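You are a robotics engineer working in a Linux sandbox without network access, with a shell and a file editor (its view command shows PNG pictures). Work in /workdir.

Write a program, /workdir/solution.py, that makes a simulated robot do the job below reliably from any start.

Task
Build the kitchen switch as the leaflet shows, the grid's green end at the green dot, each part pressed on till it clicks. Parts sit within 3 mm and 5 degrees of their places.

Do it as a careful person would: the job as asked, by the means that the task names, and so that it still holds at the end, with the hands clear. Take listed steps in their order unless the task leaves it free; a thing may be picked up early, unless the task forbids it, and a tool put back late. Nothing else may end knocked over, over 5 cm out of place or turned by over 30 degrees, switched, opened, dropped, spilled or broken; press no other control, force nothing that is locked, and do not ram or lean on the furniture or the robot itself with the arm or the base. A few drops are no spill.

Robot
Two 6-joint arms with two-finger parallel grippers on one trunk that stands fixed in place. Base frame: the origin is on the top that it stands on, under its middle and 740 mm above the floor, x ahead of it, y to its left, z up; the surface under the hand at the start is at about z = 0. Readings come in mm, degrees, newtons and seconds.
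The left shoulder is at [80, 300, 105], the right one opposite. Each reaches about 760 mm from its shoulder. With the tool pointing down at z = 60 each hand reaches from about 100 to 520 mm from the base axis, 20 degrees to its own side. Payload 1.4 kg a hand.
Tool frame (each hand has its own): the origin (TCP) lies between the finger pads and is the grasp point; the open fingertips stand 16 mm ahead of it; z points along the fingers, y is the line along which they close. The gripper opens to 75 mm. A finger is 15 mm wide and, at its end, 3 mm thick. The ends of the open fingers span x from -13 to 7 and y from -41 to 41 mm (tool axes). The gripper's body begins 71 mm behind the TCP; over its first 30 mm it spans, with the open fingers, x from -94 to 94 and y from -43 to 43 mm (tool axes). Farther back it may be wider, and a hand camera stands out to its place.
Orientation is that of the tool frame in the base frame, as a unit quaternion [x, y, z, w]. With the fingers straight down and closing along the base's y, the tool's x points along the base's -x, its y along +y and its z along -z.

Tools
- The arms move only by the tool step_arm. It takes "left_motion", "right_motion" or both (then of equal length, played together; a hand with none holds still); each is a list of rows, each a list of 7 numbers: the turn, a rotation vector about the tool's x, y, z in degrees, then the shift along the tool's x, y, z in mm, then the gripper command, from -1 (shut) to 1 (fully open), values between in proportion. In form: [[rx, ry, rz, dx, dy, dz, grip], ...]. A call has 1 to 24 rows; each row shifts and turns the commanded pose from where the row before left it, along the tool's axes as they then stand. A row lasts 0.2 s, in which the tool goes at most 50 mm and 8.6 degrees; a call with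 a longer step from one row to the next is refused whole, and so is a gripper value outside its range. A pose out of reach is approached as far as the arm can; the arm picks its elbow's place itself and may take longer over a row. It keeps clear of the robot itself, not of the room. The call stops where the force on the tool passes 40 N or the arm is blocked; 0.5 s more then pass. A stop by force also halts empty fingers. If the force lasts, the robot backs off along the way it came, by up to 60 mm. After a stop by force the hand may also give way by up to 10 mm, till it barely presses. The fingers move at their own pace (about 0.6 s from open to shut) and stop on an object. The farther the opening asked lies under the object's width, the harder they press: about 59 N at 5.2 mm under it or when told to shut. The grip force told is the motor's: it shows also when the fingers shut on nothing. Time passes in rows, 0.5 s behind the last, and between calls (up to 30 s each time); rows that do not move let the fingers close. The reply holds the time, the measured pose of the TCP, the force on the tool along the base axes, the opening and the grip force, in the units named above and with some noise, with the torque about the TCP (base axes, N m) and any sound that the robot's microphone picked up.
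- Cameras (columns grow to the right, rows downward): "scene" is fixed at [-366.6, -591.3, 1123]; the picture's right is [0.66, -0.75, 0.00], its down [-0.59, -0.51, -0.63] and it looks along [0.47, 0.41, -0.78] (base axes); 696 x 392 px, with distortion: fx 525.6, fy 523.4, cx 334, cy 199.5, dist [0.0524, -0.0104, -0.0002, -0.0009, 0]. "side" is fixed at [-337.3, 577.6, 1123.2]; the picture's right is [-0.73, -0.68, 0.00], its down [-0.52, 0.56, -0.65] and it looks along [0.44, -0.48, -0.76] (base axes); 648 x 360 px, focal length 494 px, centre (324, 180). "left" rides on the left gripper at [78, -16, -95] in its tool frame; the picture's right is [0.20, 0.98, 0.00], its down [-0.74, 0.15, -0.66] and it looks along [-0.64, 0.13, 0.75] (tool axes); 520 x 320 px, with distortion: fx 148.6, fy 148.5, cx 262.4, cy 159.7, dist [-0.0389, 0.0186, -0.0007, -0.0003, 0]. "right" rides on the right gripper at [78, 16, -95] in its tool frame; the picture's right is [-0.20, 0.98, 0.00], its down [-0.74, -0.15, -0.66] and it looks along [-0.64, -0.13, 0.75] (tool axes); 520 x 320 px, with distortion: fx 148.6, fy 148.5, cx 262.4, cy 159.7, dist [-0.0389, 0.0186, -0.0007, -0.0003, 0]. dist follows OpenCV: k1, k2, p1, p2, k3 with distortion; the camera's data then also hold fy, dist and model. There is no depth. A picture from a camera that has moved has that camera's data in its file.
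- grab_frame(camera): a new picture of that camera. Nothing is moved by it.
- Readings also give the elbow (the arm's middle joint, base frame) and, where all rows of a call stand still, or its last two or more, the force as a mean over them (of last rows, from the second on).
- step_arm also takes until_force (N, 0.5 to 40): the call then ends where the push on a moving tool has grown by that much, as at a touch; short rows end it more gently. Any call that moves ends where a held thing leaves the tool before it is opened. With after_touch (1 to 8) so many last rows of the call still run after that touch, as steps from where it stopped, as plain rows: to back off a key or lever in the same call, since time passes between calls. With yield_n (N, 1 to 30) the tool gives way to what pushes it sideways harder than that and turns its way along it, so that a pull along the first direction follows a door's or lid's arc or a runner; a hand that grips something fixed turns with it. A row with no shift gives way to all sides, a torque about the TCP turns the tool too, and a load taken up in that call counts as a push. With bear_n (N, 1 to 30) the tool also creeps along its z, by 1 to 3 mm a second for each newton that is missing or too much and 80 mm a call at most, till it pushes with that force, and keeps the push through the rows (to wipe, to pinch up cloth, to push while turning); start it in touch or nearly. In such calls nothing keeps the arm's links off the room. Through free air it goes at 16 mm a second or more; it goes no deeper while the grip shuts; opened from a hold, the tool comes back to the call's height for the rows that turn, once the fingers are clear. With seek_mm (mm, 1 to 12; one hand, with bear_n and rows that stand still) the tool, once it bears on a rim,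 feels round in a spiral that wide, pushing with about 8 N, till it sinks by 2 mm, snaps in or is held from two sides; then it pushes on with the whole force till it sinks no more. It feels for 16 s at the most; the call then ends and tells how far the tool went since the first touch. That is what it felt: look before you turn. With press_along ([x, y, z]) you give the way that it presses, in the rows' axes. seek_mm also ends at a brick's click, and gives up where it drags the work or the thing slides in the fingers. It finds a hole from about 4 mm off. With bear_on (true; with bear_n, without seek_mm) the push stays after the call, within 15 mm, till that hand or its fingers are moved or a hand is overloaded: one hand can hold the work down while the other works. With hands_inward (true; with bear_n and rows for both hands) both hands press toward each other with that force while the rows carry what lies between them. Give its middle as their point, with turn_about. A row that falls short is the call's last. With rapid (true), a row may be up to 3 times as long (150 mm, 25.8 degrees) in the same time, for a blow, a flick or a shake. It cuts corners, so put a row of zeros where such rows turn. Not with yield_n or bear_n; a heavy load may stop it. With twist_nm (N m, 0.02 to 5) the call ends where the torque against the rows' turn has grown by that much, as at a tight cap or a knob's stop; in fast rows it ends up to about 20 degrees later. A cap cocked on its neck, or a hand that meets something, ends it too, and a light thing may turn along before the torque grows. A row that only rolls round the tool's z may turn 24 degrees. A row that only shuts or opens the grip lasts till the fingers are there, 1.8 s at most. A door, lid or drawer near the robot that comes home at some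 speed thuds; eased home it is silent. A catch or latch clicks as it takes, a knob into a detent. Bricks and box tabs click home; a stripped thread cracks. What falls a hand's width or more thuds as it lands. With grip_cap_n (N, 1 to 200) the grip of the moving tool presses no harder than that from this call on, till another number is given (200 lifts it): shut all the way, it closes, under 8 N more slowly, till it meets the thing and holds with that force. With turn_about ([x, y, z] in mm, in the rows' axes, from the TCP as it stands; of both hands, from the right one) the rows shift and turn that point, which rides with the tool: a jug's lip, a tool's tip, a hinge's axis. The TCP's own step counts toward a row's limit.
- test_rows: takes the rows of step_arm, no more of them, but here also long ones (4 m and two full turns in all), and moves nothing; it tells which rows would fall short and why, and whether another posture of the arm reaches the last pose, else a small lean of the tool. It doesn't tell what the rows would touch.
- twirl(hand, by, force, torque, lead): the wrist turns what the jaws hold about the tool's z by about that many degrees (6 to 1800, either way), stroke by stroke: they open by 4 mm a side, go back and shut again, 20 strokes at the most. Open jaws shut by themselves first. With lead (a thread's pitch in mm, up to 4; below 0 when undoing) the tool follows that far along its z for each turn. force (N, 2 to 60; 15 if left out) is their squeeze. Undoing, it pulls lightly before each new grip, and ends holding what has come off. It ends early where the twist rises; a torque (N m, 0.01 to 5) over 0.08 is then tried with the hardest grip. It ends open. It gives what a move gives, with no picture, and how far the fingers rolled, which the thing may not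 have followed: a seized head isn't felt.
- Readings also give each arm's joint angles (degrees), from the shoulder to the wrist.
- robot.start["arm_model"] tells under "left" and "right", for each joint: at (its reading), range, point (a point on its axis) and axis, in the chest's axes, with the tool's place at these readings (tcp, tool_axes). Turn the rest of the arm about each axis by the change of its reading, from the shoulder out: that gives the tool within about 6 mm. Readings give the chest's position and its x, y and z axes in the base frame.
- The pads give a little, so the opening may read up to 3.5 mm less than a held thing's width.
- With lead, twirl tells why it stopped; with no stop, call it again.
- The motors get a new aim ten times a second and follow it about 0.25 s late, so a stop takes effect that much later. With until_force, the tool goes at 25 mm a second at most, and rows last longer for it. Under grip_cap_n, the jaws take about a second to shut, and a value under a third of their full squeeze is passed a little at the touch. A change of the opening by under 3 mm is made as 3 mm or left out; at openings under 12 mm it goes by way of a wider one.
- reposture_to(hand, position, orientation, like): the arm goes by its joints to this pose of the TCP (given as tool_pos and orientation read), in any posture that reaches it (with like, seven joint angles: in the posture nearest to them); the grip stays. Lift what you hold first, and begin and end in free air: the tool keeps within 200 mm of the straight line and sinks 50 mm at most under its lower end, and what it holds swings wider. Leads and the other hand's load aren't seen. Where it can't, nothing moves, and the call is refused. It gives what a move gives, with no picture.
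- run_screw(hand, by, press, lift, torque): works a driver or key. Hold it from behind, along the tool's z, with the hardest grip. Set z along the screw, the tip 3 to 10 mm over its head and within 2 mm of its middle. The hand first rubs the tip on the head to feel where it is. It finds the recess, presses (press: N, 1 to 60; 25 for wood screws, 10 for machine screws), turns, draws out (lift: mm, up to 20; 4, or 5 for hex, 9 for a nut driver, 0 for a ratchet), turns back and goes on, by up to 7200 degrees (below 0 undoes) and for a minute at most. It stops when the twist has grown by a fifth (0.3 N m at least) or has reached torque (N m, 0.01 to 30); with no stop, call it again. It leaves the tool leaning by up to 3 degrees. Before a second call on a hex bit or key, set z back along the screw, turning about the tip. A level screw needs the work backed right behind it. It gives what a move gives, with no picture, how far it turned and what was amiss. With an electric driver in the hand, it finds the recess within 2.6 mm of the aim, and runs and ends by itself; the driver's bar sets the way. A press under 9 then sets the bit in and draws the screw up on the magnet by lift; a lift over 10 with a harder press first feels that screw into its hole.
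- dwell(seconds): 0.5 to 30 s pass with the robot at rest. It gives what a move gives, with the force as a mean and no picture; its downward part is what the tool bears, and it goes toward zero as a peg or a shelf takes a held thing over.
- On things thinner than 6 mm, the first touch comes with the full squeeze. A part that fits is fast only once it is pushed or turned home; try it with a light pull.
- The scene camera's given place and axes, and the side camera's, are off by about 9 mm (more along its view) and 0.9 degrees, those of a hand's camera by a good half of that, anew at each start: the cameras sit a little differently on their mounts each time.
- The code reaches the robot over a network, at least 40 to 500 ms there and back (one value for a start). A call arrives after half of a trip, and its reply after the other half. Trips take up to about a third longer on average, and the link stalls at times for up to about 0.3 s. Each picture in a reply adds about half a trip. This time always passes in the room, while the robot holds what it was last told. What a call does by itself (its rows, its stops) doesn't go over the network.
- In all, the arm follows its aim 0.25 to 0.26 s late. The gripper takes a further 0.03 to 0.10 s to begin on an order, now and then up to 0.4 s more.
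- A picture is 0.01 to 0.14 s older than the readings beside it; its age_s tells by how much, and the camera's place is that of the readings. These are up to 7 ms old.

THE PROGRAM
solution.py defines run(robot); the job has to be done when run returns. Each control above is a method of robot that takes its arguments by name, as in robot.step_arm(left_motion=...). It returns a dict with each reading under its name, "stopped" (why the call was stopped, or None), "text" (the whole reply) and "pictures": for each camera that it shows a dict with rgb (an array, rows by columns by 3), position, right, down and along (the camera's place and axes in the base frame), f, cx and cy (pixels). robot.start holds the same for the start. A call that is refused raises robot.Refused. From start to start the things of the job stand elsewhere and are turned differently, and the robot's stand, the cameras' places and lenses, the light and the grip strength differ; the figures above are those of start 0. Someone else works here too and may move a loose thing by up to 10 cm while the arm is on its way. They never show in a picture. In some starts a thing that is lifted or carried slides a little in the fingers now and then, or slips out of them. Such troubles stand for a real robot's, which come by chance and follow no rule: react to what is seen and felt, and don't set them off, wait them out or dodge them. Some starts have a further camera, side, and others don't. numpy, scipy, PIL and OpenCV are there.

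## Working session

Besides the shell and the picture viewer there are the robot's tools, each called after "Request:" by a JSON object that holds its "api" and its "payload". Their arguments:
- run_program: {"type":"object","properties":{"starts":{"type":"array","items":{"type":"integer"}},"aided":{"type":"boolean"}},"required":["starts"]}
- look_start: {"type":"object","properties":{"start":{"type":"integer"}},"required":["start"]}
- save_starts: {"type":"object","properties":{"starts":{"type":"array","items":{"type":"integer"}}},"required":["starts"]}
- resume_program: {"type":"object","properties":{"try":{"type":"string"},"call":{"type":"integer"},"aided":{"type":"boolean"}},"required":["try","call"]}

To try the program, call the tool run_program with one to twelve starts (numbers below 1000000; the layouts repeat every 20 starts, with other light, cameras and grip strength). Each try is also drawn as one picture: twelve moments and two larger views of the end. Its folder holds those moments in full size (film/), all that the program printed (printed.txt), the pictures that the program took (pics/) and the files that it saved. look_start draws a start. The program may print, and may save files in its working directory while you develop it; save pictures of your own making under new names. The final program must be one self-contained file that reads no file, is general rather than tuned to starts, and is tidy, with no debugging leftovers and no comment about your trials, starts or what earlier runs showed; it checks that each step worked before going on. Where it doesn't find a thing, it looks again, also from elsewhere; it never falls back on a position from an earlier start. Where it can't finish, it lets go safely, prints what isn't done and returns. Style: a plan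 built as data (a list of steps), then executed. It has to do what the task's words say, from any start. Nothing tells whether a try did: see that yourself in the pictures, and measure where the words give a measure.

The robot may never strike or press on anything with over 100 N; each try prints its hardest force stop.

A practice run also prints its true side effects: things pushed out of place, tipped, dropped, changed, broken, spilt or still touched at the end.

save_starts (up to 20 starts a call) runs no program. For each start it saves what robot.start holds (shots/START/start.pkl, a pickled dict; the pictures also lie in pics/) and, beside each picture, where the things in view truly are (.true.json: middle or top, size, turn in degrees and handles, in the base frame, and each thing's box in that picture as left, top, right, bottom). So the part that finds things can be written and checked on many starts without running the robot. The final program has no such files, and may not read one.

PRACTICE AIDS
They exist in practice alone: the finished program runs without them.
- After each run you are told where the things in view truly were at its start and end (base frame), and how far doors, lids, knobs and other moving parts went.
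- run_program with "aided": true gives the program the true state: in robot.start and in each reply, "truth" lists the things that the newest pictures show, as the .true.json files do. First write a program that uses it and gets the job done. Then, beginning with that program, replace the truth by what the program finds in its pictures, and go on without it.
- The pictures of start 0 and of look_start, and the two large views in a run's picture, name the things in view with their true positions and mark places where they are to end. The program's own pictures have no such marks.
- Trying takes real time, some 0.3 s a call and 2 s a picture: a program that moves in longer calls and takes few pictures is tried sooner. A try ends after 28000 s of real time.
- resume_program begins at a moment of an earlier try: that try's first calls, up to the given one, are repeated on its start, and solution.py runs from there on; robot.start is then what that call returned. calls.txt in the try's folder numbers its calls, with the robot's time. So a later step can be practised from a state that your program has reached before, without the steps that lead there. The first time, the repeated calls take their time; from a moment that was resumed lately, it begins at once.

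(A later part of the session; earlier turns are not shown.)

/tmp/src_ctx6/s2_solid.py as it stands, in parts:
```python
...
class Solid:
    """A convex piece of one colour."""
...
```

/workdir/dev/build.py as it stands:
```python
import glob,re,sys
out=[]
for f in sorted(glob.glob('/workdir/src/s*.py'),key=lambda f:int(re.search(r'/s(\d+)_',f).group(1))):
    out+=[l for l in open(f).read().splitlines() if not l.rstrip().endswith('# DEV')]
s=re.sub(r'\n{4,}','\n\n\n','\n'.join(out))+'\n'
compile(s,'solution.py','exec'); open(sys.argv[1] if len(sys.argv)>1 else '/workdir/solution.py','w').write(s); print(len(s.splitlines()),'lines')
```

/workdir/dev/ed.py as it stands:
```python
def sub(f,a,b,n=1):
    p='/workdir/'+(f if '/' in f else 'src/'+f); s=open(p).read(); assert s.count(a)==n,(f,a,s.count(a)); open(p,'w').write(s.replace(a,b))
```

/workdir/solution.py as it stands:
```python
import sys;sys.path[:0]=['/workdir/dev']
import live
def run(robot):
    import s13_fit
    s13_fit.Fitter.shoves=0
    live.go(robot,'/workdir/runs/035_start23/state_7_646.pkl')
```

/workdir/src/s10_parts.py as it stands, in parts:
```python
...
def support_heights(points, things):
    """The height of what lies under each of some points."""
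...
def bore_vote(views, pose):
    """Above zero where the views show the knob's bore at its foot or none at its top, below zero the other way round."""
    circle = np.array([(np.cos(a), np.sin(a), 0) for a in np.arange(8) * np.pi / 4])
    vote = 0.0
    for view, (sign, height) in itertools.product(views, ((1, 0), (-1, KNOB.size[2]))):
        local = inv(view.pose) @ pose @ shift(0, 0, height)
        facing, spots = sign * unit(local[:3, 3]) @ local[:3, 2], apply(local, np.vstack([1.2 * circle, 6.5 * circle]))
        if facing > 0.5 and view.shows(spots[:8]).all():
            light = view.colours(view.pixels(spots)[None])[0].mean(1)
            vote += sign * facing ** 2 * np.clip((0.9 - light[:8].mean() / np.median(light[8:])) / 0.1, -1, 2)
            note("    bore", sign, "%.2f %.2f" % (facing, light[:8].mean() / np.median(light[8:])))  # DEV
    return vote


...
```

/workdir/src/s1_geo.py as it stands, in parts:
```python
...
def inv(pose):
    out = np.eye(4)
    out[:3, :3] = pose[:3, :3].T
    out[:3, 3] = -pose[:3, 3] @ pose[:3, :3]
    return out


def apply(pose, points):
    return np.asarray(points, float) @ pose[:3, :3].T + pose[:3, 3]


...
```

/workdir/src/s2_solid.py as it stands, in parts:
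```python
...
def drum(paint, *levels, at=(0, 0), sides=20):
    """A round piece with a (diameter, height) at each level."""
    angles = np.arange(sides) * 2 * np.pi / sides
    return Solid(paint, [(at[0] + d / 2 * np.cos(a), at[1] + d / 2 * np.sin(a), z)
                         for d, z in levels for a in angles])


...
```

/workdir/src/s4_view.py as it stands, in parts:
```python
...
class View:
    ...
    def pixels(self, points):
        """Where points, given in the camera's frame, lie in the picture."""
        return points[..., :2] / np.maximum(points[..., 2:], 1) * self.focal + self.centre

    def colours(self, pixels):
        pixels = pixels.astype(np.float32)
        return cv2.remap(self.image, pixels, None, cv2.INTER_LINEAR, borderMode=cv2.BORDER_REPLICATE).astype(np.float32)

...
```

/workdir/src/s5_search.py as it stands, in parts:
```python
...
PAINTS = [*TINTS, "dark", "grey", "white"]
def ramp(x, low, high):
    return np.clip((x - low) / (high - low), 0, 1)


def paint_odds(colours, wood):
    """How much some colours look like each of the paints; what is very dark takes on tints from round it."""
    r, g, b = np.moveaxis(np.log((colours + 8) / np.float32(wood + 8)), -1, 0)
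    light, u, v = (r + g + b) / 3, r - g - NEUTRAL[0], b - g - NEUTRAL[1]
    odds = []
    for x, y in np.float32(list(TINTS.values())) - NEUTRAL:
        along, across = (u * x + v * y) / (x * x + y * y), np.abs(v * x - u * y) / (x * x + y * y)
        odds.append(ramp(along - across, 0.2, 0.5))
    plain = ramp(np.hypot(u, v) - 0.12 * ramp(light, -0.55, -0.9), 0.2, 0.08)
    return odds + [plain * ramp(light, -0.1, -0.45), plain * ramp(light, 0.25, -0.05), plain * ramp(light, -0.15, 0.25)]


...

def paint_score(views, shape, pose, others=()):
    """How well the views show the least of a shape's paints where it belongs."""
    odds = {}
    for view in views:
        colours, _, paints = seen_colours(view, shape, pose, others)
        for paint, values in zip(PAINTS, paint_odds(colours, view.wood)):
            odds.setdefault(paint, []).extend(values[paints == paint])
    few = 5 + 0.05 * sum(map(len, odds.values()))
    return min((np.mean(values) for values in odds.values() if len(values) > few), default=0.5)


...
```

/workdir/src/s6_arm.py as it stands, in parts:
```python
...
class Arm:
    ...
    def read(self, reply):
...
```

```bash
cd /workdir; grep -n "paint_odds\|seen_colours\|np.cos(a)" src/*.py | cut -c1-170; cat src/s1_geo.py | sed -n 1,100p
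```

```text
src/s10_parts.py:49:    circle = np.array([(np.cos(a), np.sin(a), 0) for a in np.arange(8) * np.pi / 4])
src/s11_plan.py:140:        circle = [(np.cos(a), np.sin(a)) for a in np.arange(12) * np.pi / 6]
src/s13_fit.py:8:PECKS = [(0, 0), (0, 0)] + [(r * np.cos(a), r * np.sin(a)) for r, a in zip(np.linspace(0.9, 1.5, 4), np.arange(4) * 2.4)]
src/s2_solid.py:39:    return Solid(paint, [(at[0] + d / 2 * np.cos(a), at[1] + d / 2 * np.sin(a), z)
src/s5_search.py:20:def paint_odds(colours, wood):
src/s5_search.py:39:def seen_colours(view, shape, pose, others=()):
src/s5_search.py:52:        colours, _, paints = seen_colours(view, shape, pose, others)
src/s5_search.py:53:        for paint, values in zip(PAINTS, paint_odds(colours, view.wood)):
src/s5_search.py:80:                maps = [(dx * dx - dy * dy).sum(2) / power, 2 * (dx * dy).sum(2) / power, *paint_odds(colours, view.wood)]
src/s5_search.py:84:            edges = [cv2.GaussianBlur(-cosine * np.cos(a) - sine * np.sin(a), None, 0.7).astype(np.float32) for a in angles]
src/s9_survey.py:97:        arm.wood = np.median(np.vstack([seen_colours(view, shape, board.pose, others)[0] for view in views]), axis=0)
"""Builds the kitchen switch of the leaflet on its mounting block.

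Each arm first calibrates itself on the block and on its own fingers. Things are found by
fitting solid models to the edges in the hand cameras' pictures. Every part is then carried
to its place in one or more planned grasps, set in by eye and pressed till it clicks.
Lengths are in mm, angles in degrees, poses are 4 x 4 matrices.
"""
import copy
import itertools
from collections import namedtuple
from functools import cached_property, lru_cache

import cv2
import numpy as np
from scipy.linalg import block_diag, eigh
from scipy.optimize import least_squares
from scipy.spatial import ConvexHull

# ------------------------------------------------------------------------------- geometry

UP = np.array([0.0, 0.0, 1.0])
DOWNWARD = np.diag([-1.0, 1.0, -1.0, 1.0])


def unit(v):
    return np.asarray(v, float) / np.linalg.norm(v)


def shift(x, y, z):
    pose = np.eye(4)
    pose[:3, 3] = x, y, z
    return pose


def turn(x, y, z):
    """The pose that turns by a rotation vector."""
    pose = np.eye(4)
    pose[:3, :3] = cv2.Rodrigues(np.radians([float(x), y, z]))[0]
    return pose


def inv(pose):
    out = np.eye(4)
    out[:3, :3] = pose[:3, :3].T
    out[:3, 3] = -pose[:3, 3] @ pose[:3, :3]
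    return out


def apply(pose, points):
    return np.asarray(points, float) @ pose[:3, :3].T + pose[:3, 3]


def twist(x, about=(0, 0, 0)):
    """The pose that shifts a point by x[:3] and turns about it by x[3:]."""
    pose = turn(*x[3:])
    pose[:3, 3] = x[:3] + np.asarray(about) - pose[:3, :3] @ about
    return pose


def untwist(pose, about=(0, 0, 0)):
    r = pose[:3, :3]
    sine = np.array([r[2, 1] - r[1, 2], r[0, 2] - r[2, 0], r[1, 0] - r[0, 1]]) / 2
    angle = np.arctan2(np.linalg.norm(sine), (np.trace(r) - 1) / 2)
    vector = sine / np.sinc(angle / np.pi) if angle < 3 else cv2.Rodrigues(r)[0].ravel()
    return np.concatenate([apply(pose, about) - about, np.degrees(vector)])


def apart(a, b, about=(0, 0, 0)):
    """Distance and angle between two poses."""
    x = untwist(inv(a) @ b, about)
    return np.linalg.norm(x[:3]), np.linalg.norm(x[3:])


def bearing(v):
    return np.degrees(np.arctan2(v[1], v[0]))


def angle_between(a, b):
    return np.degrees(np.arccos(np.clip(unit(a) @ unit(b), -1, 1)))


def spread(*sigmas):
    """The information matrix of independent errors."""
    return np.diag(1 / np.square(np.array(sigmas, float)))


# ----------------------------------------------------------------------------- kinematics

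SIDES = {"left": 1, "right": -1}
JOINT_LOW = np.array([-148.0, -88, 25, -88, 2, -118])
JOINT_HIGH = np.array([173.0, 118, 175, 88, 178, 118])
UPPER_ARM, FOREARM, WRIST = 264.0, (245.0, 0.0, 60.0), 74.0
HAND = shift(166.3, 0, -44) @ turn(0, 90, 0)
LINK_MASSES = ((0.0, (0, 0, 0)), (1.2, (0, 0, 132)), (1.0, (122, 0, 50)),
               (0.45, (60, 0, 50)), (0.4, (35, 0, 0)), (0.7, (86, 0, -6)))


def shoulder(side):
    return np.array([60.0, 300.0 * side, 105.0])
```

```bash
cd /workdir; python3 - <<'E'
import sys; sys.path[:0]=['dev']
from ed import sub
sub('s1_geo.py','''def spread(*sigmas):''','''def circle(count):
    """Points all round a level circle of radius one."""
    angles = np.arange(count) * 2 * np.pi / count
    return np.column_stack([np.cos(angles), np.sin(angles), np.zeros(count)])


def spread(*sigmas):''')
sub('s2_solid.py','''    angles = np.arange(sides) * 2 * np.pi / sides
    return Solid(paint, [(at[0] + d / 2 * np.cos(a), at[1] + d / 2 * np.sin(a), z)
                         for d, z in levels for a in angles])''','''    return Solid(paint, np.vstack([circle(sides) * diameter / 2 + (*at, z) for diameter, z in levels]))''')
sub('s10_parts.py','''    circle = np.array([(np.cos(a), np.sin(a), 0) for a in np.arange(8) * np.pi / 4])
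''','')
sub('s10_parts.py','np.vstack([1.2 * circle, 6.5 * circle])','np.vstack([1.2 * circle(8), 6.5 * circle(8)])')
sub('s11_plan.py','''        circle = [(np.cos(a), np.sin(a)) for a in np.arange(12) * np.pi / 6]
        reach = self.part.shape.radius
        heights = np.array([support_heights(points + offset, self.obstacles)
                            for offset in [(0, 0), *(k * reach * np.array(c) for k in (0.5, 1) for c in circle)]])
        tall = np.array([support_heights(points + (reach + k) * np.array(c), self.obstacles) for k in (15, 40) for c in circle])
''','''        reach, ways = self.part.shape.radius, circle(12)[:, :2]
        heights = np.array([support_heights(points + offset, self.obstacles) for offset in [(0, 0), *(ways * reach / 2), *(ways * reach)]])
        tall = np.array([support_heights(points + way * (reach + beyond), self.obstacles) for beyond in (15, 40) for way in ways])
''')
sub('s5_search.py','def paint_odds(colours, wood):','def paint_odds(colours, wood, shade=0.0):')
sub('s5_search.py','plain * ramp(light, -0.15, 0.25)]','plain * ramp(light + shade, -0.15, 0.25)]')
sub('s5_search.py','''def paint_score(''','''def shade_round(view, shape, pose):
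    """How much darker than wood it is round a shape, as under the hand."""
    round_it = apply(inv(view.pose) @ pose, shape.middle) + circle(16) * (shape.radius + 5)
    light = np.median(view.colours(view.pixels(round_it)[None]).mean(2))
    return -np.log(np.clip(light / view.wood.mean(), 0.5, 1))


def paint_score(''')
sub('s5_search.py','zip(PAINTS, paint_odds(colours, view.wood)):','zip(PAINTS, paint_odds(colours, view.wood, shade_round(view, shape, pose))):')
E
cat src/s2_solid.py src/s8_calib.py src/s9_survey.py; sed -n '100,200p' src/s1_geo.py
```

```text
from s1_geo import *  # DEV


# --------------------------------------------------------------------------- solid models

class Solid:
    """A convex piece of one colour."""

    def __init__(self, paint, points):
        points = np.asarray(points, float)
        hull = ConvexHull(points)
        _, first = np.unique(hull.equations.round(4) + 0.0, axis=0, return_index=True)
        self.paint, self.planes, self.corners = paint, hull.equations[first], points[hull.vertices]

    def placed(self, pose):
        return Solid(self.paint, apply(pose, self.corners))

    def edges(self):
        """Both ends of each edge and the normals of the faces that meet in it."""
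        on = np.abs(self.corners @ self.planes[:, :3].T + self.planes[:, 3]) < 1e-3
        for i, j in zip(*np.nonzero(np.triu(on.astype(int) @ on.T >= 2, 1))):
            first, second = self.planes[on[i] & on[j]][:2, :3]
            yield self.corners[i], self.corners[j], first, second


def loft(paint, *levels, at=(0, 0)):
    """A piece with a rectangle (length, width, height) at each level."""
    return Solid(paint, [(at[0] + a * x / 2, at[1] + b * y / 2, z)
                         for x, y, z in levels for a in (-1, 1) for b in (-1, 1)])


def box(paint, x, y, low, high, at=(0, 0)):
    return loft(paint, (x, y, low), (x, y, high), at=at)


def drum(paint, *levels, at=(0, 0), sides=20):
    """A round piece with a (diameter, height) at each level."""
    return Solid(paint, np.vstack([circle(sides) * diameter / 2 + (*at, z) for diameter, z in levels]))


def ring(paint, outer, inner, low, high):
    """Four walls round a rectangular opening."""
    (x, y), (u, v) = outer, inner
    return ([box(paint, x, (y - v) / 2, low, high, (0, k * (y + v) / 4)) for k in (-1, 1)]
            + [box(paint, (x - u) / 2, v, low, high, (k * (x + u) / 4, 0)) for k in (-1, 1)])


class Shape:
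    """A thing made of convex pieces, alike in `folds` turns about z; its edges are sampled every `step` mm."""

    def __init__(self, solids, step, folds=1):
        self.solids, self.step = solids, step
        self.symmetries = [turn(0, 0, 360 * i / folds) for i in range(folds)]
        self.paints = np.array([solid.paint for solid in solids])
        self.planes = np.vstack([solid.planes for solid in solids]).astype(np.float32)
        self.first = np.cumsum([0] + [len(solid.planes) for solid in solids[:-1]])
        self.corners = np.vstack([solid.corners for solid in solids])
        self.size = np.ptp(self.corners, axis=0)
        self.middle = self.corners.min(0) + self.size / 2
        self.radius = np.linalg.norm(self.corners - self.middle, axis=1).max()

    @cached_property
    def hull(self):
        return Shape([Solid("", self.corners)], self.step)

    def heights(self, points):
        return np.asarray(points, np.float32) @ self.planes[:, :3].T + self.planes[:, 3]

    def gaps(self, points):
        """The distance of each point from each piece (never too large; below zero inside)."""
        return np.maximum.reduceat(self.heights(points), self.first, axis=-1)

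    def crossings(self, start, end):
        """How far along each line it enters each piece; infinite where it doesn't."""
        a, b = self.heights(start) + 0.04, self.heights(end) + 0.04
        t = a / np.where(np.abs(a - b) < 1e-6, 1e-6, a - b)
        enter = np.maximum.reduceat(np.where(a > 0, np.where(b > 0, 2, t), 0), self.first, axis=-1)
        leave = np.minimum.reduceat(np.where(b > 0, t, 1), self.first, axis=-1)
        return np.where(enter < leave, enter, np.inf)

    def hides(self, points, eye):
        return np.isfinite(self.crossings(points, eye)).any(-1)

    @cached_property
    def lines(self):
        """Points on the edges: place, direction, both normals, roundness and weight."""
        rows = []
        for solid in self.solids:
            for a, b, first, second in solid.edges():
                length = np.linalg.norm(b - a)
                count = max(1, round(length / self.step))
                rows += [[*(a + (b - a) * t), *(b - a) / length, *first, *second, length / count]
                         for t in (np.arange(count) + 0.5) / count if length > 0.5]
        *vectors, length = np.split(np.array(rows), [3, 6, 9, 12], axis=1)
        place, along, first, second = vectors
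        angles = np.radians(np.arange(7, 360, 15))[:, None, None]
        gaps = self.gaps(place + 0.3 * (first * np.cos(angles) + np.cross(along, first) * np.sin(angles)))
        around = np.where(gaps.min(-1) < 1e-4, self.paints[gaps.argmin(-1)], "").T
        filled = (around != "").mean(1)
        two_tone = np.array([len(set(paints) - {""}) > 1 for paints in around])
        rounded = (first * second).sum(1) > 0.93
        _, once = np.unique((place * 2 + 0.137).round(), axis=0, return_index=True)
        keep = (filled < 1) & (two_tone | rounded | (filled != 0.5)) & np.isin(np.arange(len(place)), once)
        weight = length[:, 0] * np.where(two_tone | (filled <= 0.5), 1, 0.4)
        return [column[keep] for column in (place, along, first, second, rounded, weight)]

    def outline(self, eye):
        """Place, direction and weight of the edge points that can be seen from the eye."""
        place, along, first, second, rounded, weight = self.lines
        sight = eye - place
        seen = ~rounded | ((sight * first).sum(1) * (sight * second).sum(1) < 0)
        seen[seen] = ~self.hides(place[seen], eye)
        return place[seen], along[seen], weight[seen]

    def patches(self, eye):
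        """Spots of the surface that the eye sees, and their paints."""
        across = np.linalg.svd([eye - self.middle])[2][1:]
        steps = np.arange(-self.radius, self.radius, 1.5 * self.step)
        rays = 2 * (self.middle + np.stack(np.meshgrid(steps, steps), axis=-1).reshape(-1, 2) @ across - eye)
        reach = self.crossings(eye, eye + rays)
        hit = np.isfinite(reach.min(1))
        return eye + rays[hit] * reach.min(1)[hit, None], self.paints[reach[hit].argmin(1)]

    def mismatch(self, a, b):
        """How far the corners lie apart between two poses, symmetry aside."""
        corners = apply(inv(a) @ b, self.corners)
        return min(np.linalg.norm(apply(pose, self.corners) - corners, axis=1).max() for pose in self.symmetries)
from s7_room import *  # DEV


# ---------------------------------------------------------------------------- calibration

JOINT_NOISE = 0.06
SIGHTING_NOISE = np.linalg.inv(spread(0.3, 0.3, 0.3, 0.12, 0.12, 0.12))
FINGER_NOISE = np.linalg.inv(spread(0.3, 0.3, 0.5, 0.3, 0.3, 0.3))
MARK_SIZES = np.array([25.0, 25, 5])
ON_TABLE = [0, 1, 5]


def in_axes(pose, slopes):
    """Slopes of a twist in the room, told along the axes of a pose."""
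    return np.kron(np.eye(2), pose[:3, :3].T) @ slopes


def best_fit(shape, guess, view, doubt, others=(), on_table=True):
    """The best of as many fits as the doubt about the guess calls for, if it is good enough for that doubt."""
    match = Match(view, shape, guess, 3, others)
    if match.share < 0.35:
        return None
    blur = np.sqrt(((match.slopes @ doubt) * match.slopes).sum(1).mean())
    offsets = np.random.default_rng(0).multivariate_normal(np.zeros(6), doubt, min(int(blur / 1.5), 8))
    seeds = [guess] + [guess @ twist(x, shape.middle) for x in offsets]
    if blur > 8 and on_table:
        centred, reach = shift(*-guess[:3, 3]) @ guess, shape.radius + 40
        evidence = Evidence([view], guess[:2, 3] - reach, guess[:2, 3] + reach, 3)
        found = evidence.search(shape, [centred @ turn(0, 0, yaw) for yaw in (-8, -4, 0, 4, 8)], 3)
        seeds += [pose for _, pose in found]
    reaches = WIDE if blur > 8 else NEAR if blur > 2 else NEAR[2:]
    best = max((Fit(shape, seed, [view], np.linalg.inv(doubt) / 4, reaches, others, guess) for seed in seeds),
               key=lambda fit: fit.score)
    return best if best.score > (0.33 if blur > 8 else 0.22) and best.matches[0].share > 0.35 else None


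class Calibration:
    """Both arms' errors and the places of the landmarks, from all that the hand cameras saw."""

    def __init__(self, arms):
        self.arms, self.marks, self.views, self.sightings, self.misfits = arms, [], [], {}, {}
        self.usual, self.sizes = np.tile(USUAL_ERRORS, 2), np.tile(ERROR_SIZES, 2)
        self.values, self.doubt = self.usual.copy(), np.diag(self.sizes ** 2)

    def add_mark(self, thing, within=25.0):
        place = [*thing.pose[:2, 3], bearing(thing.pose[:, 0])]
        self.marks.append(thing)
        self.usual, self.values, self.sizes = np.r_[self.usual, place], np.r_[self.values, place], np.r_[self.sizes, MARK_SIZES]
        self.doubt = block_diag(self.doubt, np.diag(np.square([within, within, within / 4])))

    def forget(self, arm):
        self.sightings = {key: value for key, value in self.sightings.items() if key[0].arm is not arm}
        self.views = [view for view in self.views if view.arm is not arm]
        self.solve()

    def columns(self, item):
        if item in self.arms:
            return self.arms.index(item) * len(USUAL_ERRORS) + np.arange(len(USUAL_ERRORS))
        return 2 * len(USUAL_ERRORS) + 3 * self.marks.index(item) + np.arange(3)

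    def expect(self, view, mark):
        """A landmark's pose before the camera, its slopes and its noise; the mark None stands for the fingers."""
        slopes, columns = np.zeros((6, len(self.values))), self.columns(view.arm)
        if mark is None:
            middle = finger_outline(view.opening).middle
            slopes[:, columns[SEAT]] = -twist_slopes(np.eye(4), view.seat[:3, 3], middle)
            return inv(view.seat), slopes, FINGER_NOISE
        slopes[:, columns] = -in_axes(mark.pose, view.slopes(mark.middle))
        slopes[:, self.columns(mark)] = in_axes(mark.pose, np.eye(6)[:, ON_TABLE])
        joints = slopes[:, columns[OFFSETS]] * JOINT_NOISE
        return inv(view.pose) @ mark.pose, slopes, joints @ joints.T + SIGHTING_NOISE

    def sight(self, view, mark, others=()):
        """Looks for a landmark in a view; tells whether it was seen well."""
        shape = finger_outline(view.opening) if mark is None else mark.shape
        expected, slopes, noise = self.expect(view, mark)
        fit = best_fit(shape, view.pose @ expected, view, slopes @ self.doubt @ slopes.T + 4 * noise, others, bool(mark))
        self.sightings.pop((view, mark), None)
        if fit is None:
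            return False
        own = np.linalg.inv(fit.matches[0].information + 1e-4 * np.eye(6))
        self.sightings[view, mark] = (inv(view.pose) @ fit.pose, shape.middle, own)
        self.scores = getattr(self, "scores", {}); self.scores[view, mark] = fit.score  # DEV
        return True

    def sight_fingers(self, views):
        """Finds the fingers in what stays the same in some views."""
        still = copy.copy(views[0])
        still.place()
        still.image, still.blinds = np.median([view.image for view in views], axis=0).astype(np.uint8), []
        self.still = getattr(self, "still", []) + [still]  # DEV
        return self.sight(still, None)

    def learn(self, views, mark, others=()):
        """Takes in what some views show of a landmark; returns the share of them that agree well."""
        self.views += [view for view in views if view not in self.views]
        for view in views:
            view.place()
            if self.sight(view, mark, others):
                self.solve(1)
        for view in views:
            if self.misfits.get((view, mark), np.inf) > 10:
                self.sight(view, mark, others)
        self.solve(3)
        return np.mean([self.misfits.get((view, mark), np.inf) < 25 for view in views])

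    def solve(self, rounds=2):
        for _ in range(rounds):
            information = np.diag(self.sizes ** -2)
            gradient, self.misfits = information @ (self.usual - self.values), {}
            for (view, mark), (seen, middle, own) in self.sightings.items():
                view.seat = camera_seat(view.arm.side, view.arm.errors)
                expected, slopes, noise = self.expect(view, mark)
                miss, trust = untwist(inv(expected) @ seen, middle), np.linalg.inv(own + noise)
                self.misfits[view, mark] = miss @ trust @ miss
                fresh = miss @ np.linalg.solve(own + noise + slopes @ self.doubt @ slopes.T, miss)
                trust = trust / (1 + fresh / 12)
                information = information + slopes.T @ trust @ slopes
                gradient = gradient + slopes.T @ trust @ miss
            self.doubt = np.linalg.inv(information)
            self.values = self.values + self.doubt @ gradient
            for arm in self.arms:
                arm.errors = self.values[self.columns(arm)]
            for mark in self.marks:
                x, y, yaw = self.values[self.columns(mark)]
                mark.pose = shift(x, y, 0) @ turn(0, 0, yaw)
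            for view in self.views:
                view.place()
from s8_calib import *  # DEV


# --------------------------------------------------------------------------------- survey

LOOSE = spread(15, 15, 15, 4, 4, 4)
STANDING = spread(15, 15, 0.5, 0.2, 0.2, 3)
BOARDS = {"left": FRAME_BOARD, "right": MODULE_BOARD}


def yaws(first, last, step):
    return [turn(0, 0, yaw) for yaw in np.arange(first, last, step)]


def stood(pose):
    """The nearest pose that stands flat on the table."""
    return shift(*pose[:2, 3], 0) @ turn(0, 0, bearing(pose[:, 0]))


def fixed_view(picture):
    pose = shift(*picture["position"])
    left, _, right = np.linalg.svd(np.column_stack([picture["right"], picture["down"], picture["along"]]))
    pose[:3, :3] = left @ right
    return View(picture, pose)


class Survey:
    """Finds what stands fast on the table and calibrates the arms on it."""

    def __init__(self, robot, room):
        self.robot, self.room, self.calibration = robot, room, Calibration(room.arms)
        self.block, self.boards, self.overviews = Thing("block", BLOCK), {}, {}

    def fixed_views(self):
        names = [name for name in self.robot.start["pictures"] if name not in SIDES]
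        return [fixed_view(self.robot.grab_frame(camera=name)["pictures"][name]) for name in names]

    def scan(self, arm, ahead):
        """Looks down along the arm's half of the table."""
        spots = [shift(ahead, y * arm.side, 140) for y in (400, 250, 100)]
        tools = [spot @ turn(0, 0, bearing(spot[:3, 3] - shoulder(arm.side)) / 2) @ DOWNWARD for spot in spots]
        views = self.room.tour(arm, [arm.joints_for(tool) for tool in tools])
        self.room.park(arm)
        return views

    def find_block(self):
        """The block is where two views agree that it is."""
        self.fixed = self.fixed_views()
        sightings, pending = [], list(self.fixed)
        for ahead, arm in itertools.product((290, 230, 330), self.room.arms):
            pending += self.scan(arm, ahead)[:0:-1]
            while pending:
                view = pending.pop(0)
                for score, pose in Evidence([view], (60, -300), (520, 300), 3).search(BLOCK, yaws(0, 360, 6), 3):
                    fit = Fit(BLOCK, pose, [view], LOOSE, WIDE if isinstance(view, HandView) else NEAR)
                    if fit.score > 0.25 and score > 0.35:
                        sightings.append((score + fit.score, view, stood(fit.pose)))
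                for _, first, pose in sorted(sightings, key=lambda sighting: -sighting[0])[:2]:
                    if any(other is not first and BLOCK.mismatch(pose, place) < 50 for _, other, place in sightings):
                        self.block.pose = pose
                        self.calibration.add_mark(self.block)
                        self.room.things.append(self.block)
                        return
        raise Trouble("the block wasn't found")

    def calibrate(self, arm):
        """Views the block from all round, with the fingers at two openings."""
        calibration = self.calibration
        postures = self.room.viewpoints(arm, self.block.middle + 22 * UP, (160, 250), 12, 34)
        wide = self.room.tour(arm, postures[:-3])
        arm.set_opening(40)
        narrow = self.room.tour(arm, postures[-3:])
        arm.set_opening(FULL_OPENING)
        if len(wide) < 5 or not narrow or calibration.learn(wide + narrow, self.block) < 0.6 or not calibration.sight_fingers(wide):
            calibration.forget(arm)
            raise Trouble(f"the {arm.name} arm's views of the block don't agree")
        calibration.sight_fingers(narrow)
        calibration.solve()

    def overview(self, arm, middle):
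        return self.room.tour(arm, self.room.viewpoints(arm, middle, (190, 230), 9, 12, 85))

    def find_board(self, arm):
        """Finds the arm's board, which also calibrates the arm where the parts lie."""
        views, others = self.overview(arm, np.array([310.0, 290 * arm.side, 15])), [(BLOCK, self.block.pose)]
        shape, middle = BOARDS[arm.name], np.array([330, 300 * arm.side])
        found = Evidence(views, middle - 270, middle + 270, 3).search(shape, yaws(-135, -44, 3), 3)
        fit = max((Fit(shape, pose, views, STANDING, NEAR, others, slack=VIEW_SLACK / 25) for _, pose in found),
                  key=lambda fit: fit.score)
        if fit.score < 0.12:
            raise Trouble(f"the {arm.name} board wasn't found")
        board = self.boards[arm] = Thing("board", shape, stood(fit.pose))
        self.room.things.append(board)
        self.calibration.add_mark(board, 3)
        self.calibration.learn(views, board, others)
        self.calibration.learn(views, self.block)
        arm.wood = np.median(np.vstack([seen_colours(view, shape, board.pose, others)[0] for view in views]), axis=0)
        for view in views:
            view.place()
        self.overviews[arm] = views
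        self.room.park(arm)
        note("board", fit.score)  # DEV

    def find_leaflet(self):
        """Seen roughly by a fixed camera, then fitted in the hands' views."""
        guesses = [pose for view in self.fixed
                   for _, pose in Evidence([view], (330, -560), (800, 560), 5).search(LEAFLET, yaws(-120, -59, 3), 2)]
        views = sorted(self.calibration.views, key=lambda view: -Match(view, LEAFLET, guesses[0], 3).share)[:8]
        guesses += [guess @ shift(x, y, 0) for guess in guesses for x, y in ((20, 0), (-20, 0), (0, 15), (0, -15))]
        fit = max((Fit(LEAFLET, guess, views, STANDING, WIDE[:-1], slack=VIEW_SLACK / 4) for guess in guesses),
                  key=lambda fit: fit.score)
        note("leaflet", fit.score)  # DEV
        if fit.score < 0.15:
            self.fixed = self.fixed_views()
            raise Trouble("the leaflet wasn't found")
        self.room.things.append(Thing("leaflet", LEAFLET, stood(fit.pose)))
LINK_MASSES = ((0.0, (0, 0, 0)), (1.2, (0, 0, 132)), (1.0, (122, 0, 50)),
               (0.45, (60, 0, 50)), (0.4, (35, 0, 0)), (0.7, (86, 0, -6)))


def shoulder(side):
    return np.array([60.0, 300.0 * side, 105.0])


def joint_axes(side):
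    return np.array([(0, 0, -side), (0, 1, 0), (0, 1, 0), (0, 1, 0), (0, 0, side), (-side, 0, 0)])


def links(side, q):
    """The frames of the six links."""
    origins = (shoulder(side), (20, 0, 0), (0, 0, UPPER_ARM), FOREARM, (WRIST, 0, 0), (0, 0, 0))
    frames = [np.eye(4)]
    for origin, axis, angle in zip(origins, joint_axes(side), q - np.array([0, 0, 90, 0, 90, 0])):
        step = turn(*axis * angle)
        step[:3, 3] = origin
        frames.append(frames[-1] @ step)
    return np.array(frames[1:])


def forward(side, q):
    return links(side, q)[-1] @ HAND


def inverse(side, tool):
    """The joint angles for a tool pose; NaN where it is out of reach."""
    hand = tool @ inv(HAND)
    wrist = hand[:3, 3] - shoulder(side)
    swing = bearing(wrist)
    r = (turn(0, 0, -swing) @ hand)[:3, :3]
    pitch, yaw = np.arctan2(-r[2, 0], r[0, 0]), np.arcsin(np.clip(r[1, 0], -1, 1))
    out = np.hypot(*wrist[:2]) - 20 - WRIST * np.cos(pitch)
    up = wrist[2] + WRIST * np.sin(pitch)
    span = np.hypot(out, up)
    cosine = (UPPER_ARM ** 2 + span ** 2 - np.dot(FOREARM, FOREARM)) / (2 * UPPER_ARM * span)
    if abs(cosine) > 1:
        return np.full(6, np.nan)
    lift = np.arctan2(out, up) - np.arccos(cosine)
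    fore = (np.arctan2(UPPER_ARM * np.cos(lift) - up, out - UPPER_ARM * np.sin(lift))
            + np.arctan2(FOREARM[2], FOREARM[0]))
    roll = np.arctan2(-r[1, 2], r[1, 1])
    return np.degrees([-side * np.radians(swing), lift, fore - lift + np.pi / 2, pitch - fore,
                       np.pi / 2 + side * yaw, -side * roll])


def joint_room(q):
    """How far the nearest joint is from its limit, or the wrist from coming too near the shoulder's upright axis."""
    lift, fore, pitch = np.radians(np.cumsum(q[1:4]) - (0, 90, 90))
    out = UPPER_ARM * np.sin(lift) + FOREARM[0] * np.cos(fore) + FOREARM[2] * np.sin(fore) + WRIST * np.cos(pitch)
    return np.nan_to_num(np.r_[q - JOINT_LOW, JOINT_HIGH - q, (out - 25) / 3].min(), nan=-99)


def world_axes(side, frames):
    return np.einsum("nij,nj->ni", frames[:, :3, :3], joint_axes(side))


def gravity_torques(side, q):
    frames = links(side, q)
    masses = np.array([mass for mass, _ in LINK_MASSES])
    centres = np.array([apply(frame, at) for frame, (_, at) in zip(frames, LINK_MASSES)])
    levers = [masses[j:] @ (centres[j:] - frames[j, :3, 3]) for j in range(6)]
    return (world_axes(side, frames) * np.cross(levers, -0.00981 * UP)).sum(1)
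```

```bash
cd /workdir; grep -l "flush" runs/0[23]*/printed.txt; python3 dev/build.py /tmp/sol.py; python3 -m pyflakes /tmp/sol.py 2>&1 | head -3; awk 'length>120' /tmp/sol.py | wc -l;  awk 'length>130' /tmp/sol.py | wc -l; cat > dev/unused.py <<'E'
import ast,sys,collections
t=ast.parse(open(sys.argv[1]).read()); st=collections.Counter(); ld=collections.Counter()
for n in ast.walk(t):
    if isinstance(n,ast.Name): (st if isinstance(n.ctx,ast.Store) else ld)[n.id]+=1
    if isinstance(n,ast.Attribute): (st if isinstance(n.ctx,ast.Store) else ld)[n.attr]+=1
    if isinstance(n,(ast.FunctionDef,ast.ClassDef)): st[n.name]+=1
    if isinstance(n,ast.alias): st[n.asname or n.name]+=1
print('unused',[k for k in st if not ld[k] and not k.startswith('_')])
import builtins
for f in ast.walk(t):
    if isinstance(f,ast.FunctionDef):
        loads={n.id for n in ast.walk(f) if isinstance(n,ast.Name) and isinstance(n.ctx,ast.Load)}
        stores={n.id for n in ast.walk(f) if isinstance(n,ast.Name) and isinstance(n.ctx,ast.Store)}|{a.arg for a in f.args.args}
        u=[k for k in stores-loads if k not in('_','self')]
        if u: print(f.name,u)
args={a.arg for n in ast.walk(t) if isinstance(n,ast.arguments) for a in n.args+[x for x in (n.vararg,n.kwarg) if x]}
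names={n.id for n in ast.walk(t) if isinstance(n,ast.Name) and isinstance(n.ctx,ast.Load)}
print('undefined',[k for k in names if not st[k] and k not in args and not hasattr(builtins,k)])
print('no doc',[f.name for f in ast.walk(t) if isinstance(f,(ast.FunctionDef,ast.ClassDef)) and not ast.get_docstring(f) and f.end_lineno-f.lineno>7 and f.name!='__init__'])
top=[n.name for n in t.body if isinstance(n,(ast.FunctionDef,ast.ClassDef))]+[x.id for n in t.body if isinstance(n,ast.Assign) for tt in n.targets for x in ast.walk(tt) if isinstance(x,ast.Name)]
print('twice',[k for k,v in collections.Counter(top).items() if v>1])
E
python3 dev/unused.py /tmp/sol.py
```

```text
2299 lines
python3.13: No module named pyflakes
64
11
unused ['FINE']
undefined ['sides', 'trouble']
no doc ['make_parts', 'layer', 'read', 'solve', 'grip', 'take', 'carry', 'put_down', 'set_in', 'clearance']
twice []
```

```bash
cd /workdir; awk 'length>120 && !/# DEV$/ {print FILENAME":"FNR": "$0}' src/s*.py | sed 's/^src\///'
```

```text
s10_parts.py:48:     """Above zero where the views show the knob's bore at its foot or none at its top, below zero the other way round."""
s10_parts.py:52:         facing, spots = sign * unit(local[:3, 3]) @ local[:3, 2], apply(local, np.vstack([1.2 * circle(8), 6.5 * circle(8)]))
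s10_parts.py:80:         return part.in_place(block, pose) or not (afloat or buried or any(collide(part.shape, pose, *other) for other in others))
s10_parts.py:91:         sights += [Sight(part, pose, best_views(evidence.views, part.shape, pose, 5, others), others) for pose in guesses]
s10_parts.py:95:         best = max((Sight(part, rival.pose, rival.views, others, 4) for rival in rivals if rival.merit >= rivals[0].merit / 3),
s11_plan.py:38:                              cost + weak + 0.004 * abs(place) + unusual) for place in places for spare, unusual in SPARES]
s11_plan.py:87:                     ((0, -87, 0), (76, 0, 0), level, on_head), {0: 0.3, 87: 0.2}, Tips(19, HEAD_TOP + rocker, 32), "right")
s11_plan.py:89:                                                              ("red switch", RED_SWITCH, 2.5), ("fuse module", FUSE_MODULE, 0)])]
s11_plan.py:112:     """Finds the cheapest chain of grasps and rests that takes a part to its seat; a held part's grasp may be unsound for that."""
s11_plan.py:120:         self.gauges = {key: room.gauge(*key, self.obstacles) for key in {(arm, grasp.opening) for arm, grasp in self.holds}}
s11_plan.py:125:         downward = -np.array([pose[2, :3] for pose in self.poses]) @ np.array([grasp.pose[:3, 2] for _, grasp in self.holds]).T
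s11_plan.py:141:         heights = np.array([support_heights(points + offset, self.obstacles) for offset in [(0, 0), *(ways * reach / 2), *(ways * reach)]])
s11_plan.py:142:         tall = np.array([support_heights(points + way * (reach + beyond), self.obstacles) for beyond in (15, 40) for way in ways])
s11_plan.py:147:             if np.ptp(heights[:, i]) < 0.5 and spot[2] < 12 and all(np.linalg.norm(spot - other) > 70 for other in spots):
s11_plan.py:149:         on_block = [(x, y, BLOCK_TOP) for x, y in [(94, 0), (94, 44), (88, 46), (45, 50), (0, 50)]] if reach < 40 else []
s11_plan.py:192:                 brush = min(brush, gap_to(arm.balls(raised, grasp.opening)[0], self.part.shape, tool @ inv(grasp.pose)) + grace)
s11_plan.py:195:         gap = min(gap + 4, *(clearance(joints + way * np.eye(6)[j] * 0.8) + 2.5 + grace for j in (0, 3) for way in (-1, 1)))
s11_plan.py:200:                 + (0.1 + 0.6 * at_seat) * ramp(sight, 50, 90) + 0.4 * ramp(reach, 450, 550) + 0.3 * ramp(reach, 170, 110))
s11_plan.py:209:                 total, chain = holding[column] + seats[:, column].min(), [(self.count + seats[:, column].argmin(), column)]
s12_scout.py:39:             self.recognise([part for part in self.parts if part.hand == arm.name], survey.overviews[arm], board.middle, 220)
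s12_scout.py:70:             rival = max((Fit(thing.shape, pose, views, STANDING, WIDE, others) for _, pose in found), key=lambda fit: fit.score)
s12_scout.py:75:             for each in [part for part in self.parts if part.pose is not None and part.offered and thing is self.block] + [thing]:
s12_scout.py:124:                 views += self.room.tour(arm, self.room.viewpoints(arm, middle, distances, 4 - len(views), 30, margin=14))
s12_scout.py:157:         return part.shape is GRID and (np.abs(pose[:3, 3] - (0, 45, 15)) < (12, 40, 7)).all() and abs(pose[0, 0]) > 0.985
s12_scout.py:163:         hangs = Fit(board.shape, grid.pose @ inv(taken_from) @ board.pose, [view], spread(3, 3, 3, 4, 4, 2), WIDE, others, slack=RIGID)
s13_fit.py:8: PECKS = [(0, 0), (0, 0)] + [(r * np.cos(a), r * np.sin(a)) for r, a in zip(np.linspace(0.9, 1.5, 4), np.arange(4) * 2.4)]
s13_fit.py:67:             return aside < 3 and abs(above) < 3 and angle < 5 or self.presses > 2 and part.in_place(self.scout.block, part.pose)
s13_fit.py:154:             return [arm.joints_for(shift(*foot) @ heading @ shift(behind + x, 0, 4) @ roll @ DOWNWARD @ shift(*-FINGERTIPS))
s13_fit.py:167:         best = max(itertools.product(self.room.arms, yaws(0, 360, 20), yaws(90, 271, 90)), key=lambda option: ease(*option))
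s13_fit.py:181:         """Takes the grid out from between the ribs by rolling it toward the board's long side, which holds the board down."""
s13_fit.py:184:             return [arm.joints_for(shift(0, 0, height) @ grid.pose @ twist(np.array([0, 0, 0, -side * roll, 0, 0]), (0, 26 * side, -8)) @ grasp)
s13_fit.py:188:             path, clearance = way(arm, grasp.pose), self.room.gauge(arm, grasp.opening, self.room.obstacles([grid, board]))
s13_fit.py:215:         slid = max((Fit(part.shape, shift(0, 0, -drop) @ guess, [view], axes.T @ SLID @ axes, NEAR, centre=guess, slack=RIGID)
s13_fit.py:290:             line = [arm.joints_for(shift(0, 0, height) @ seat @ inv(arm.grasp)) for height in np.linspace(above, 0, 5)[1:]]
s13_fit.py:300:         """Pushes harder and harder till there is a new click; only gently above a height, where a jam could give way with a bang."""
s13_fit.py:334:         fit = max((Fit(part.shape, guess, [view], spread(1, 1, 3, 3, 3, 2), NEAR[1:], [(block.shape, shift(0, 0, -1.5) @ seen)],
s13_fit.py:342:         goal = arm.line_up(arm.joints_for(shift(0, 0, 2) @ seen @ tool), FINGERTIPS + np.array([(0, -15, 0), (0, 15, 0)]), 0.9)
s3_models.py:10:                      + [wall.placed(shift(55, 50, 0)) for wall in ring("wood", (32, 40), (10.6, 18.4), BOARD_TOP, 25)], 3)
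s3_models.py:13: LEAFLET = Shape([Solid("white", [(x, y + thick, z) for x in (-210, 210) for y, z in ((0, 0), (143, 264)) for thick in (0, 3)])], 6)
s3_models.py:18:     return Shape([loft("dark", (16.8, 23.8, -23.85), (21.1, 28.1, -18.9), (21.1, 28.1, 0)), box(paint, 22.8, 37.5, 0, 2.3)] + top, 1.5, 2)
s3_models.py:23: DIMMER = module("white", [box("white", *HEAD, 2.3, HEAD_TOP), drum("metal", (5.8, HEAD_TOP), (5.8, 21.2), (2.6, 24), sides=18)])
s3_models.py:27: CARRIER = Shape([box("yellow", 14.4, 23.7, 0, 8.2), loft("yellow", (5.8, 14.3, -14.8), (9.7, 18.2, -11.8), (9.7, 18.2, 0))], 1.2, 2)
s3_models.py:32: COVER = Shape(ring("white", (146.2, 58.4), (97.5, 30.7), 11.6, 13.6) + ring("white", (146.2, 58.4), (140, 52), 0, 11.6), 2.5, 2)
s5_search.py:29:     return odds + [plain * ramp(light, -0.1, -0.45), plain * ramp(light, 0.25, -0.05), plain * ramp(light + shade, -0.15, 0.25)]
s5_search.py:81:                 sample = cv2.remap(view.soft, np.float32(view.pixels(local) / 2), None, cv2.INTER_LINEAR).astype(np.float32)
s5_search.py:87:                 maps = [(dx * dx - dy * dy).sum(2) / power, 2 * (dx * dy).sum(2) / power, *paint_odds(colours, view.wood)]
s5_search.py:91:             edges = [cv2.GaussianBlur(-cosine * np.cos(a) - sine * np.sin(a), None, 0.7).astype(np.float32) for a in angles]
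s5_search.py:106:         cells = np.column_stack([points / (self.step, self.step, LAYER), np.r_[maps, DIRECTIONS + paints]]).round().astype(int)
s5_search.py:125:             if all(shape.mismatch(pose, other) > 3 * self.step + 0.15 * shape.radius for _, other in found) and free(pose):
s6_arm.py:8: USUAL_ERRORS = np.concatenate([[0, 0.25, -0.65, 0, 0, 0], [0, 0.055, 0.12, 0.36, 0.9, 0], [-0.07, -0.03, -0.02, -0.02, -0.02, -0.01],
s6_arm.py:102:                           twist_slopes(self.tool, self.pose[:3, 3], point), twist_slopes(np.eye(4), shoulder(side), point)])
s6_arm.py:155:         ways = np.zeros(6) if self.posture is None else np.clip(self.posture.ways + (joints - self.joints) / 0.15, -1, 1)
s6_arm.py:199:             self.read(self.robot.reposture_to(hand=self.name, position=tool[:3, 3].tolist(), orientation=quaternion_of(tool),
s6_arm.py:205:         """Turns single joints of the parked arm; friction holds the others, so in the motors' frame they stand still."""
s6_arm.py:210:             turns = [np.delete(np.diff([moved_by(base(x), self.side, told) for told in ends], axis=0), j) for j, ends in sweeps]
s6_arm.py:283:             self.drag.learn(rows[-1], ways * (np.abs(rows[-1] - turned_at) > 0.8), rows[-1] - self.joints, np.abs(rows[-1] - start).max())
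s6_arm.py:309:         slopes = np.vstack([jacobian(self.side, goal + self.errors[OFFSETS], spot)[:3] for spot in spots]) / np.sqrt(len(spots))
s6_arm.py:324:             self.nudge(step, np.where(np.abs(step) > 0.7, np.sign(step), (step != 0) * np.where(sinking < -0.05, -1, 1)))
s7_room.py:20: TRUNK = Shape([drum("dark", (110, 0), (110, 115), sides=8), drum("dark", (60, 0), (60, 540), sides=8).placed(shift(0, 0, 60) @ turn(0, -19, 0)),
s7_room.py:59:         """A function that tells how clear a posture is with the other arm parked; the load is (shape, pose in the hand)."""
s7_room.py:87:         for lift, stretch in sorted(itertools.product((0, 4, 9, 16, 26, 38, 52), (0, 8, 18, 32, -10, -22)), key=np.linalg.norm):
s8_calib.py:48:         self.usual, self.values, self.sizes = np.r_[self.usual, place], np.r_[self.values, place], np.r_[self.sizes, MARK_SIZES]
s8_calib.py:77:         fit = best_fit(shape, view.pose @ expected, view, slopes @ self.doubt @ slopes.T + 4 * noise, others, bool(mark))
s9_survey.py:74:         if len(wide) < 5 or not narrow or calibration.learn(wide + narrow, self.block) < 0.6 or not calibration.sight_fingers(wide):
```

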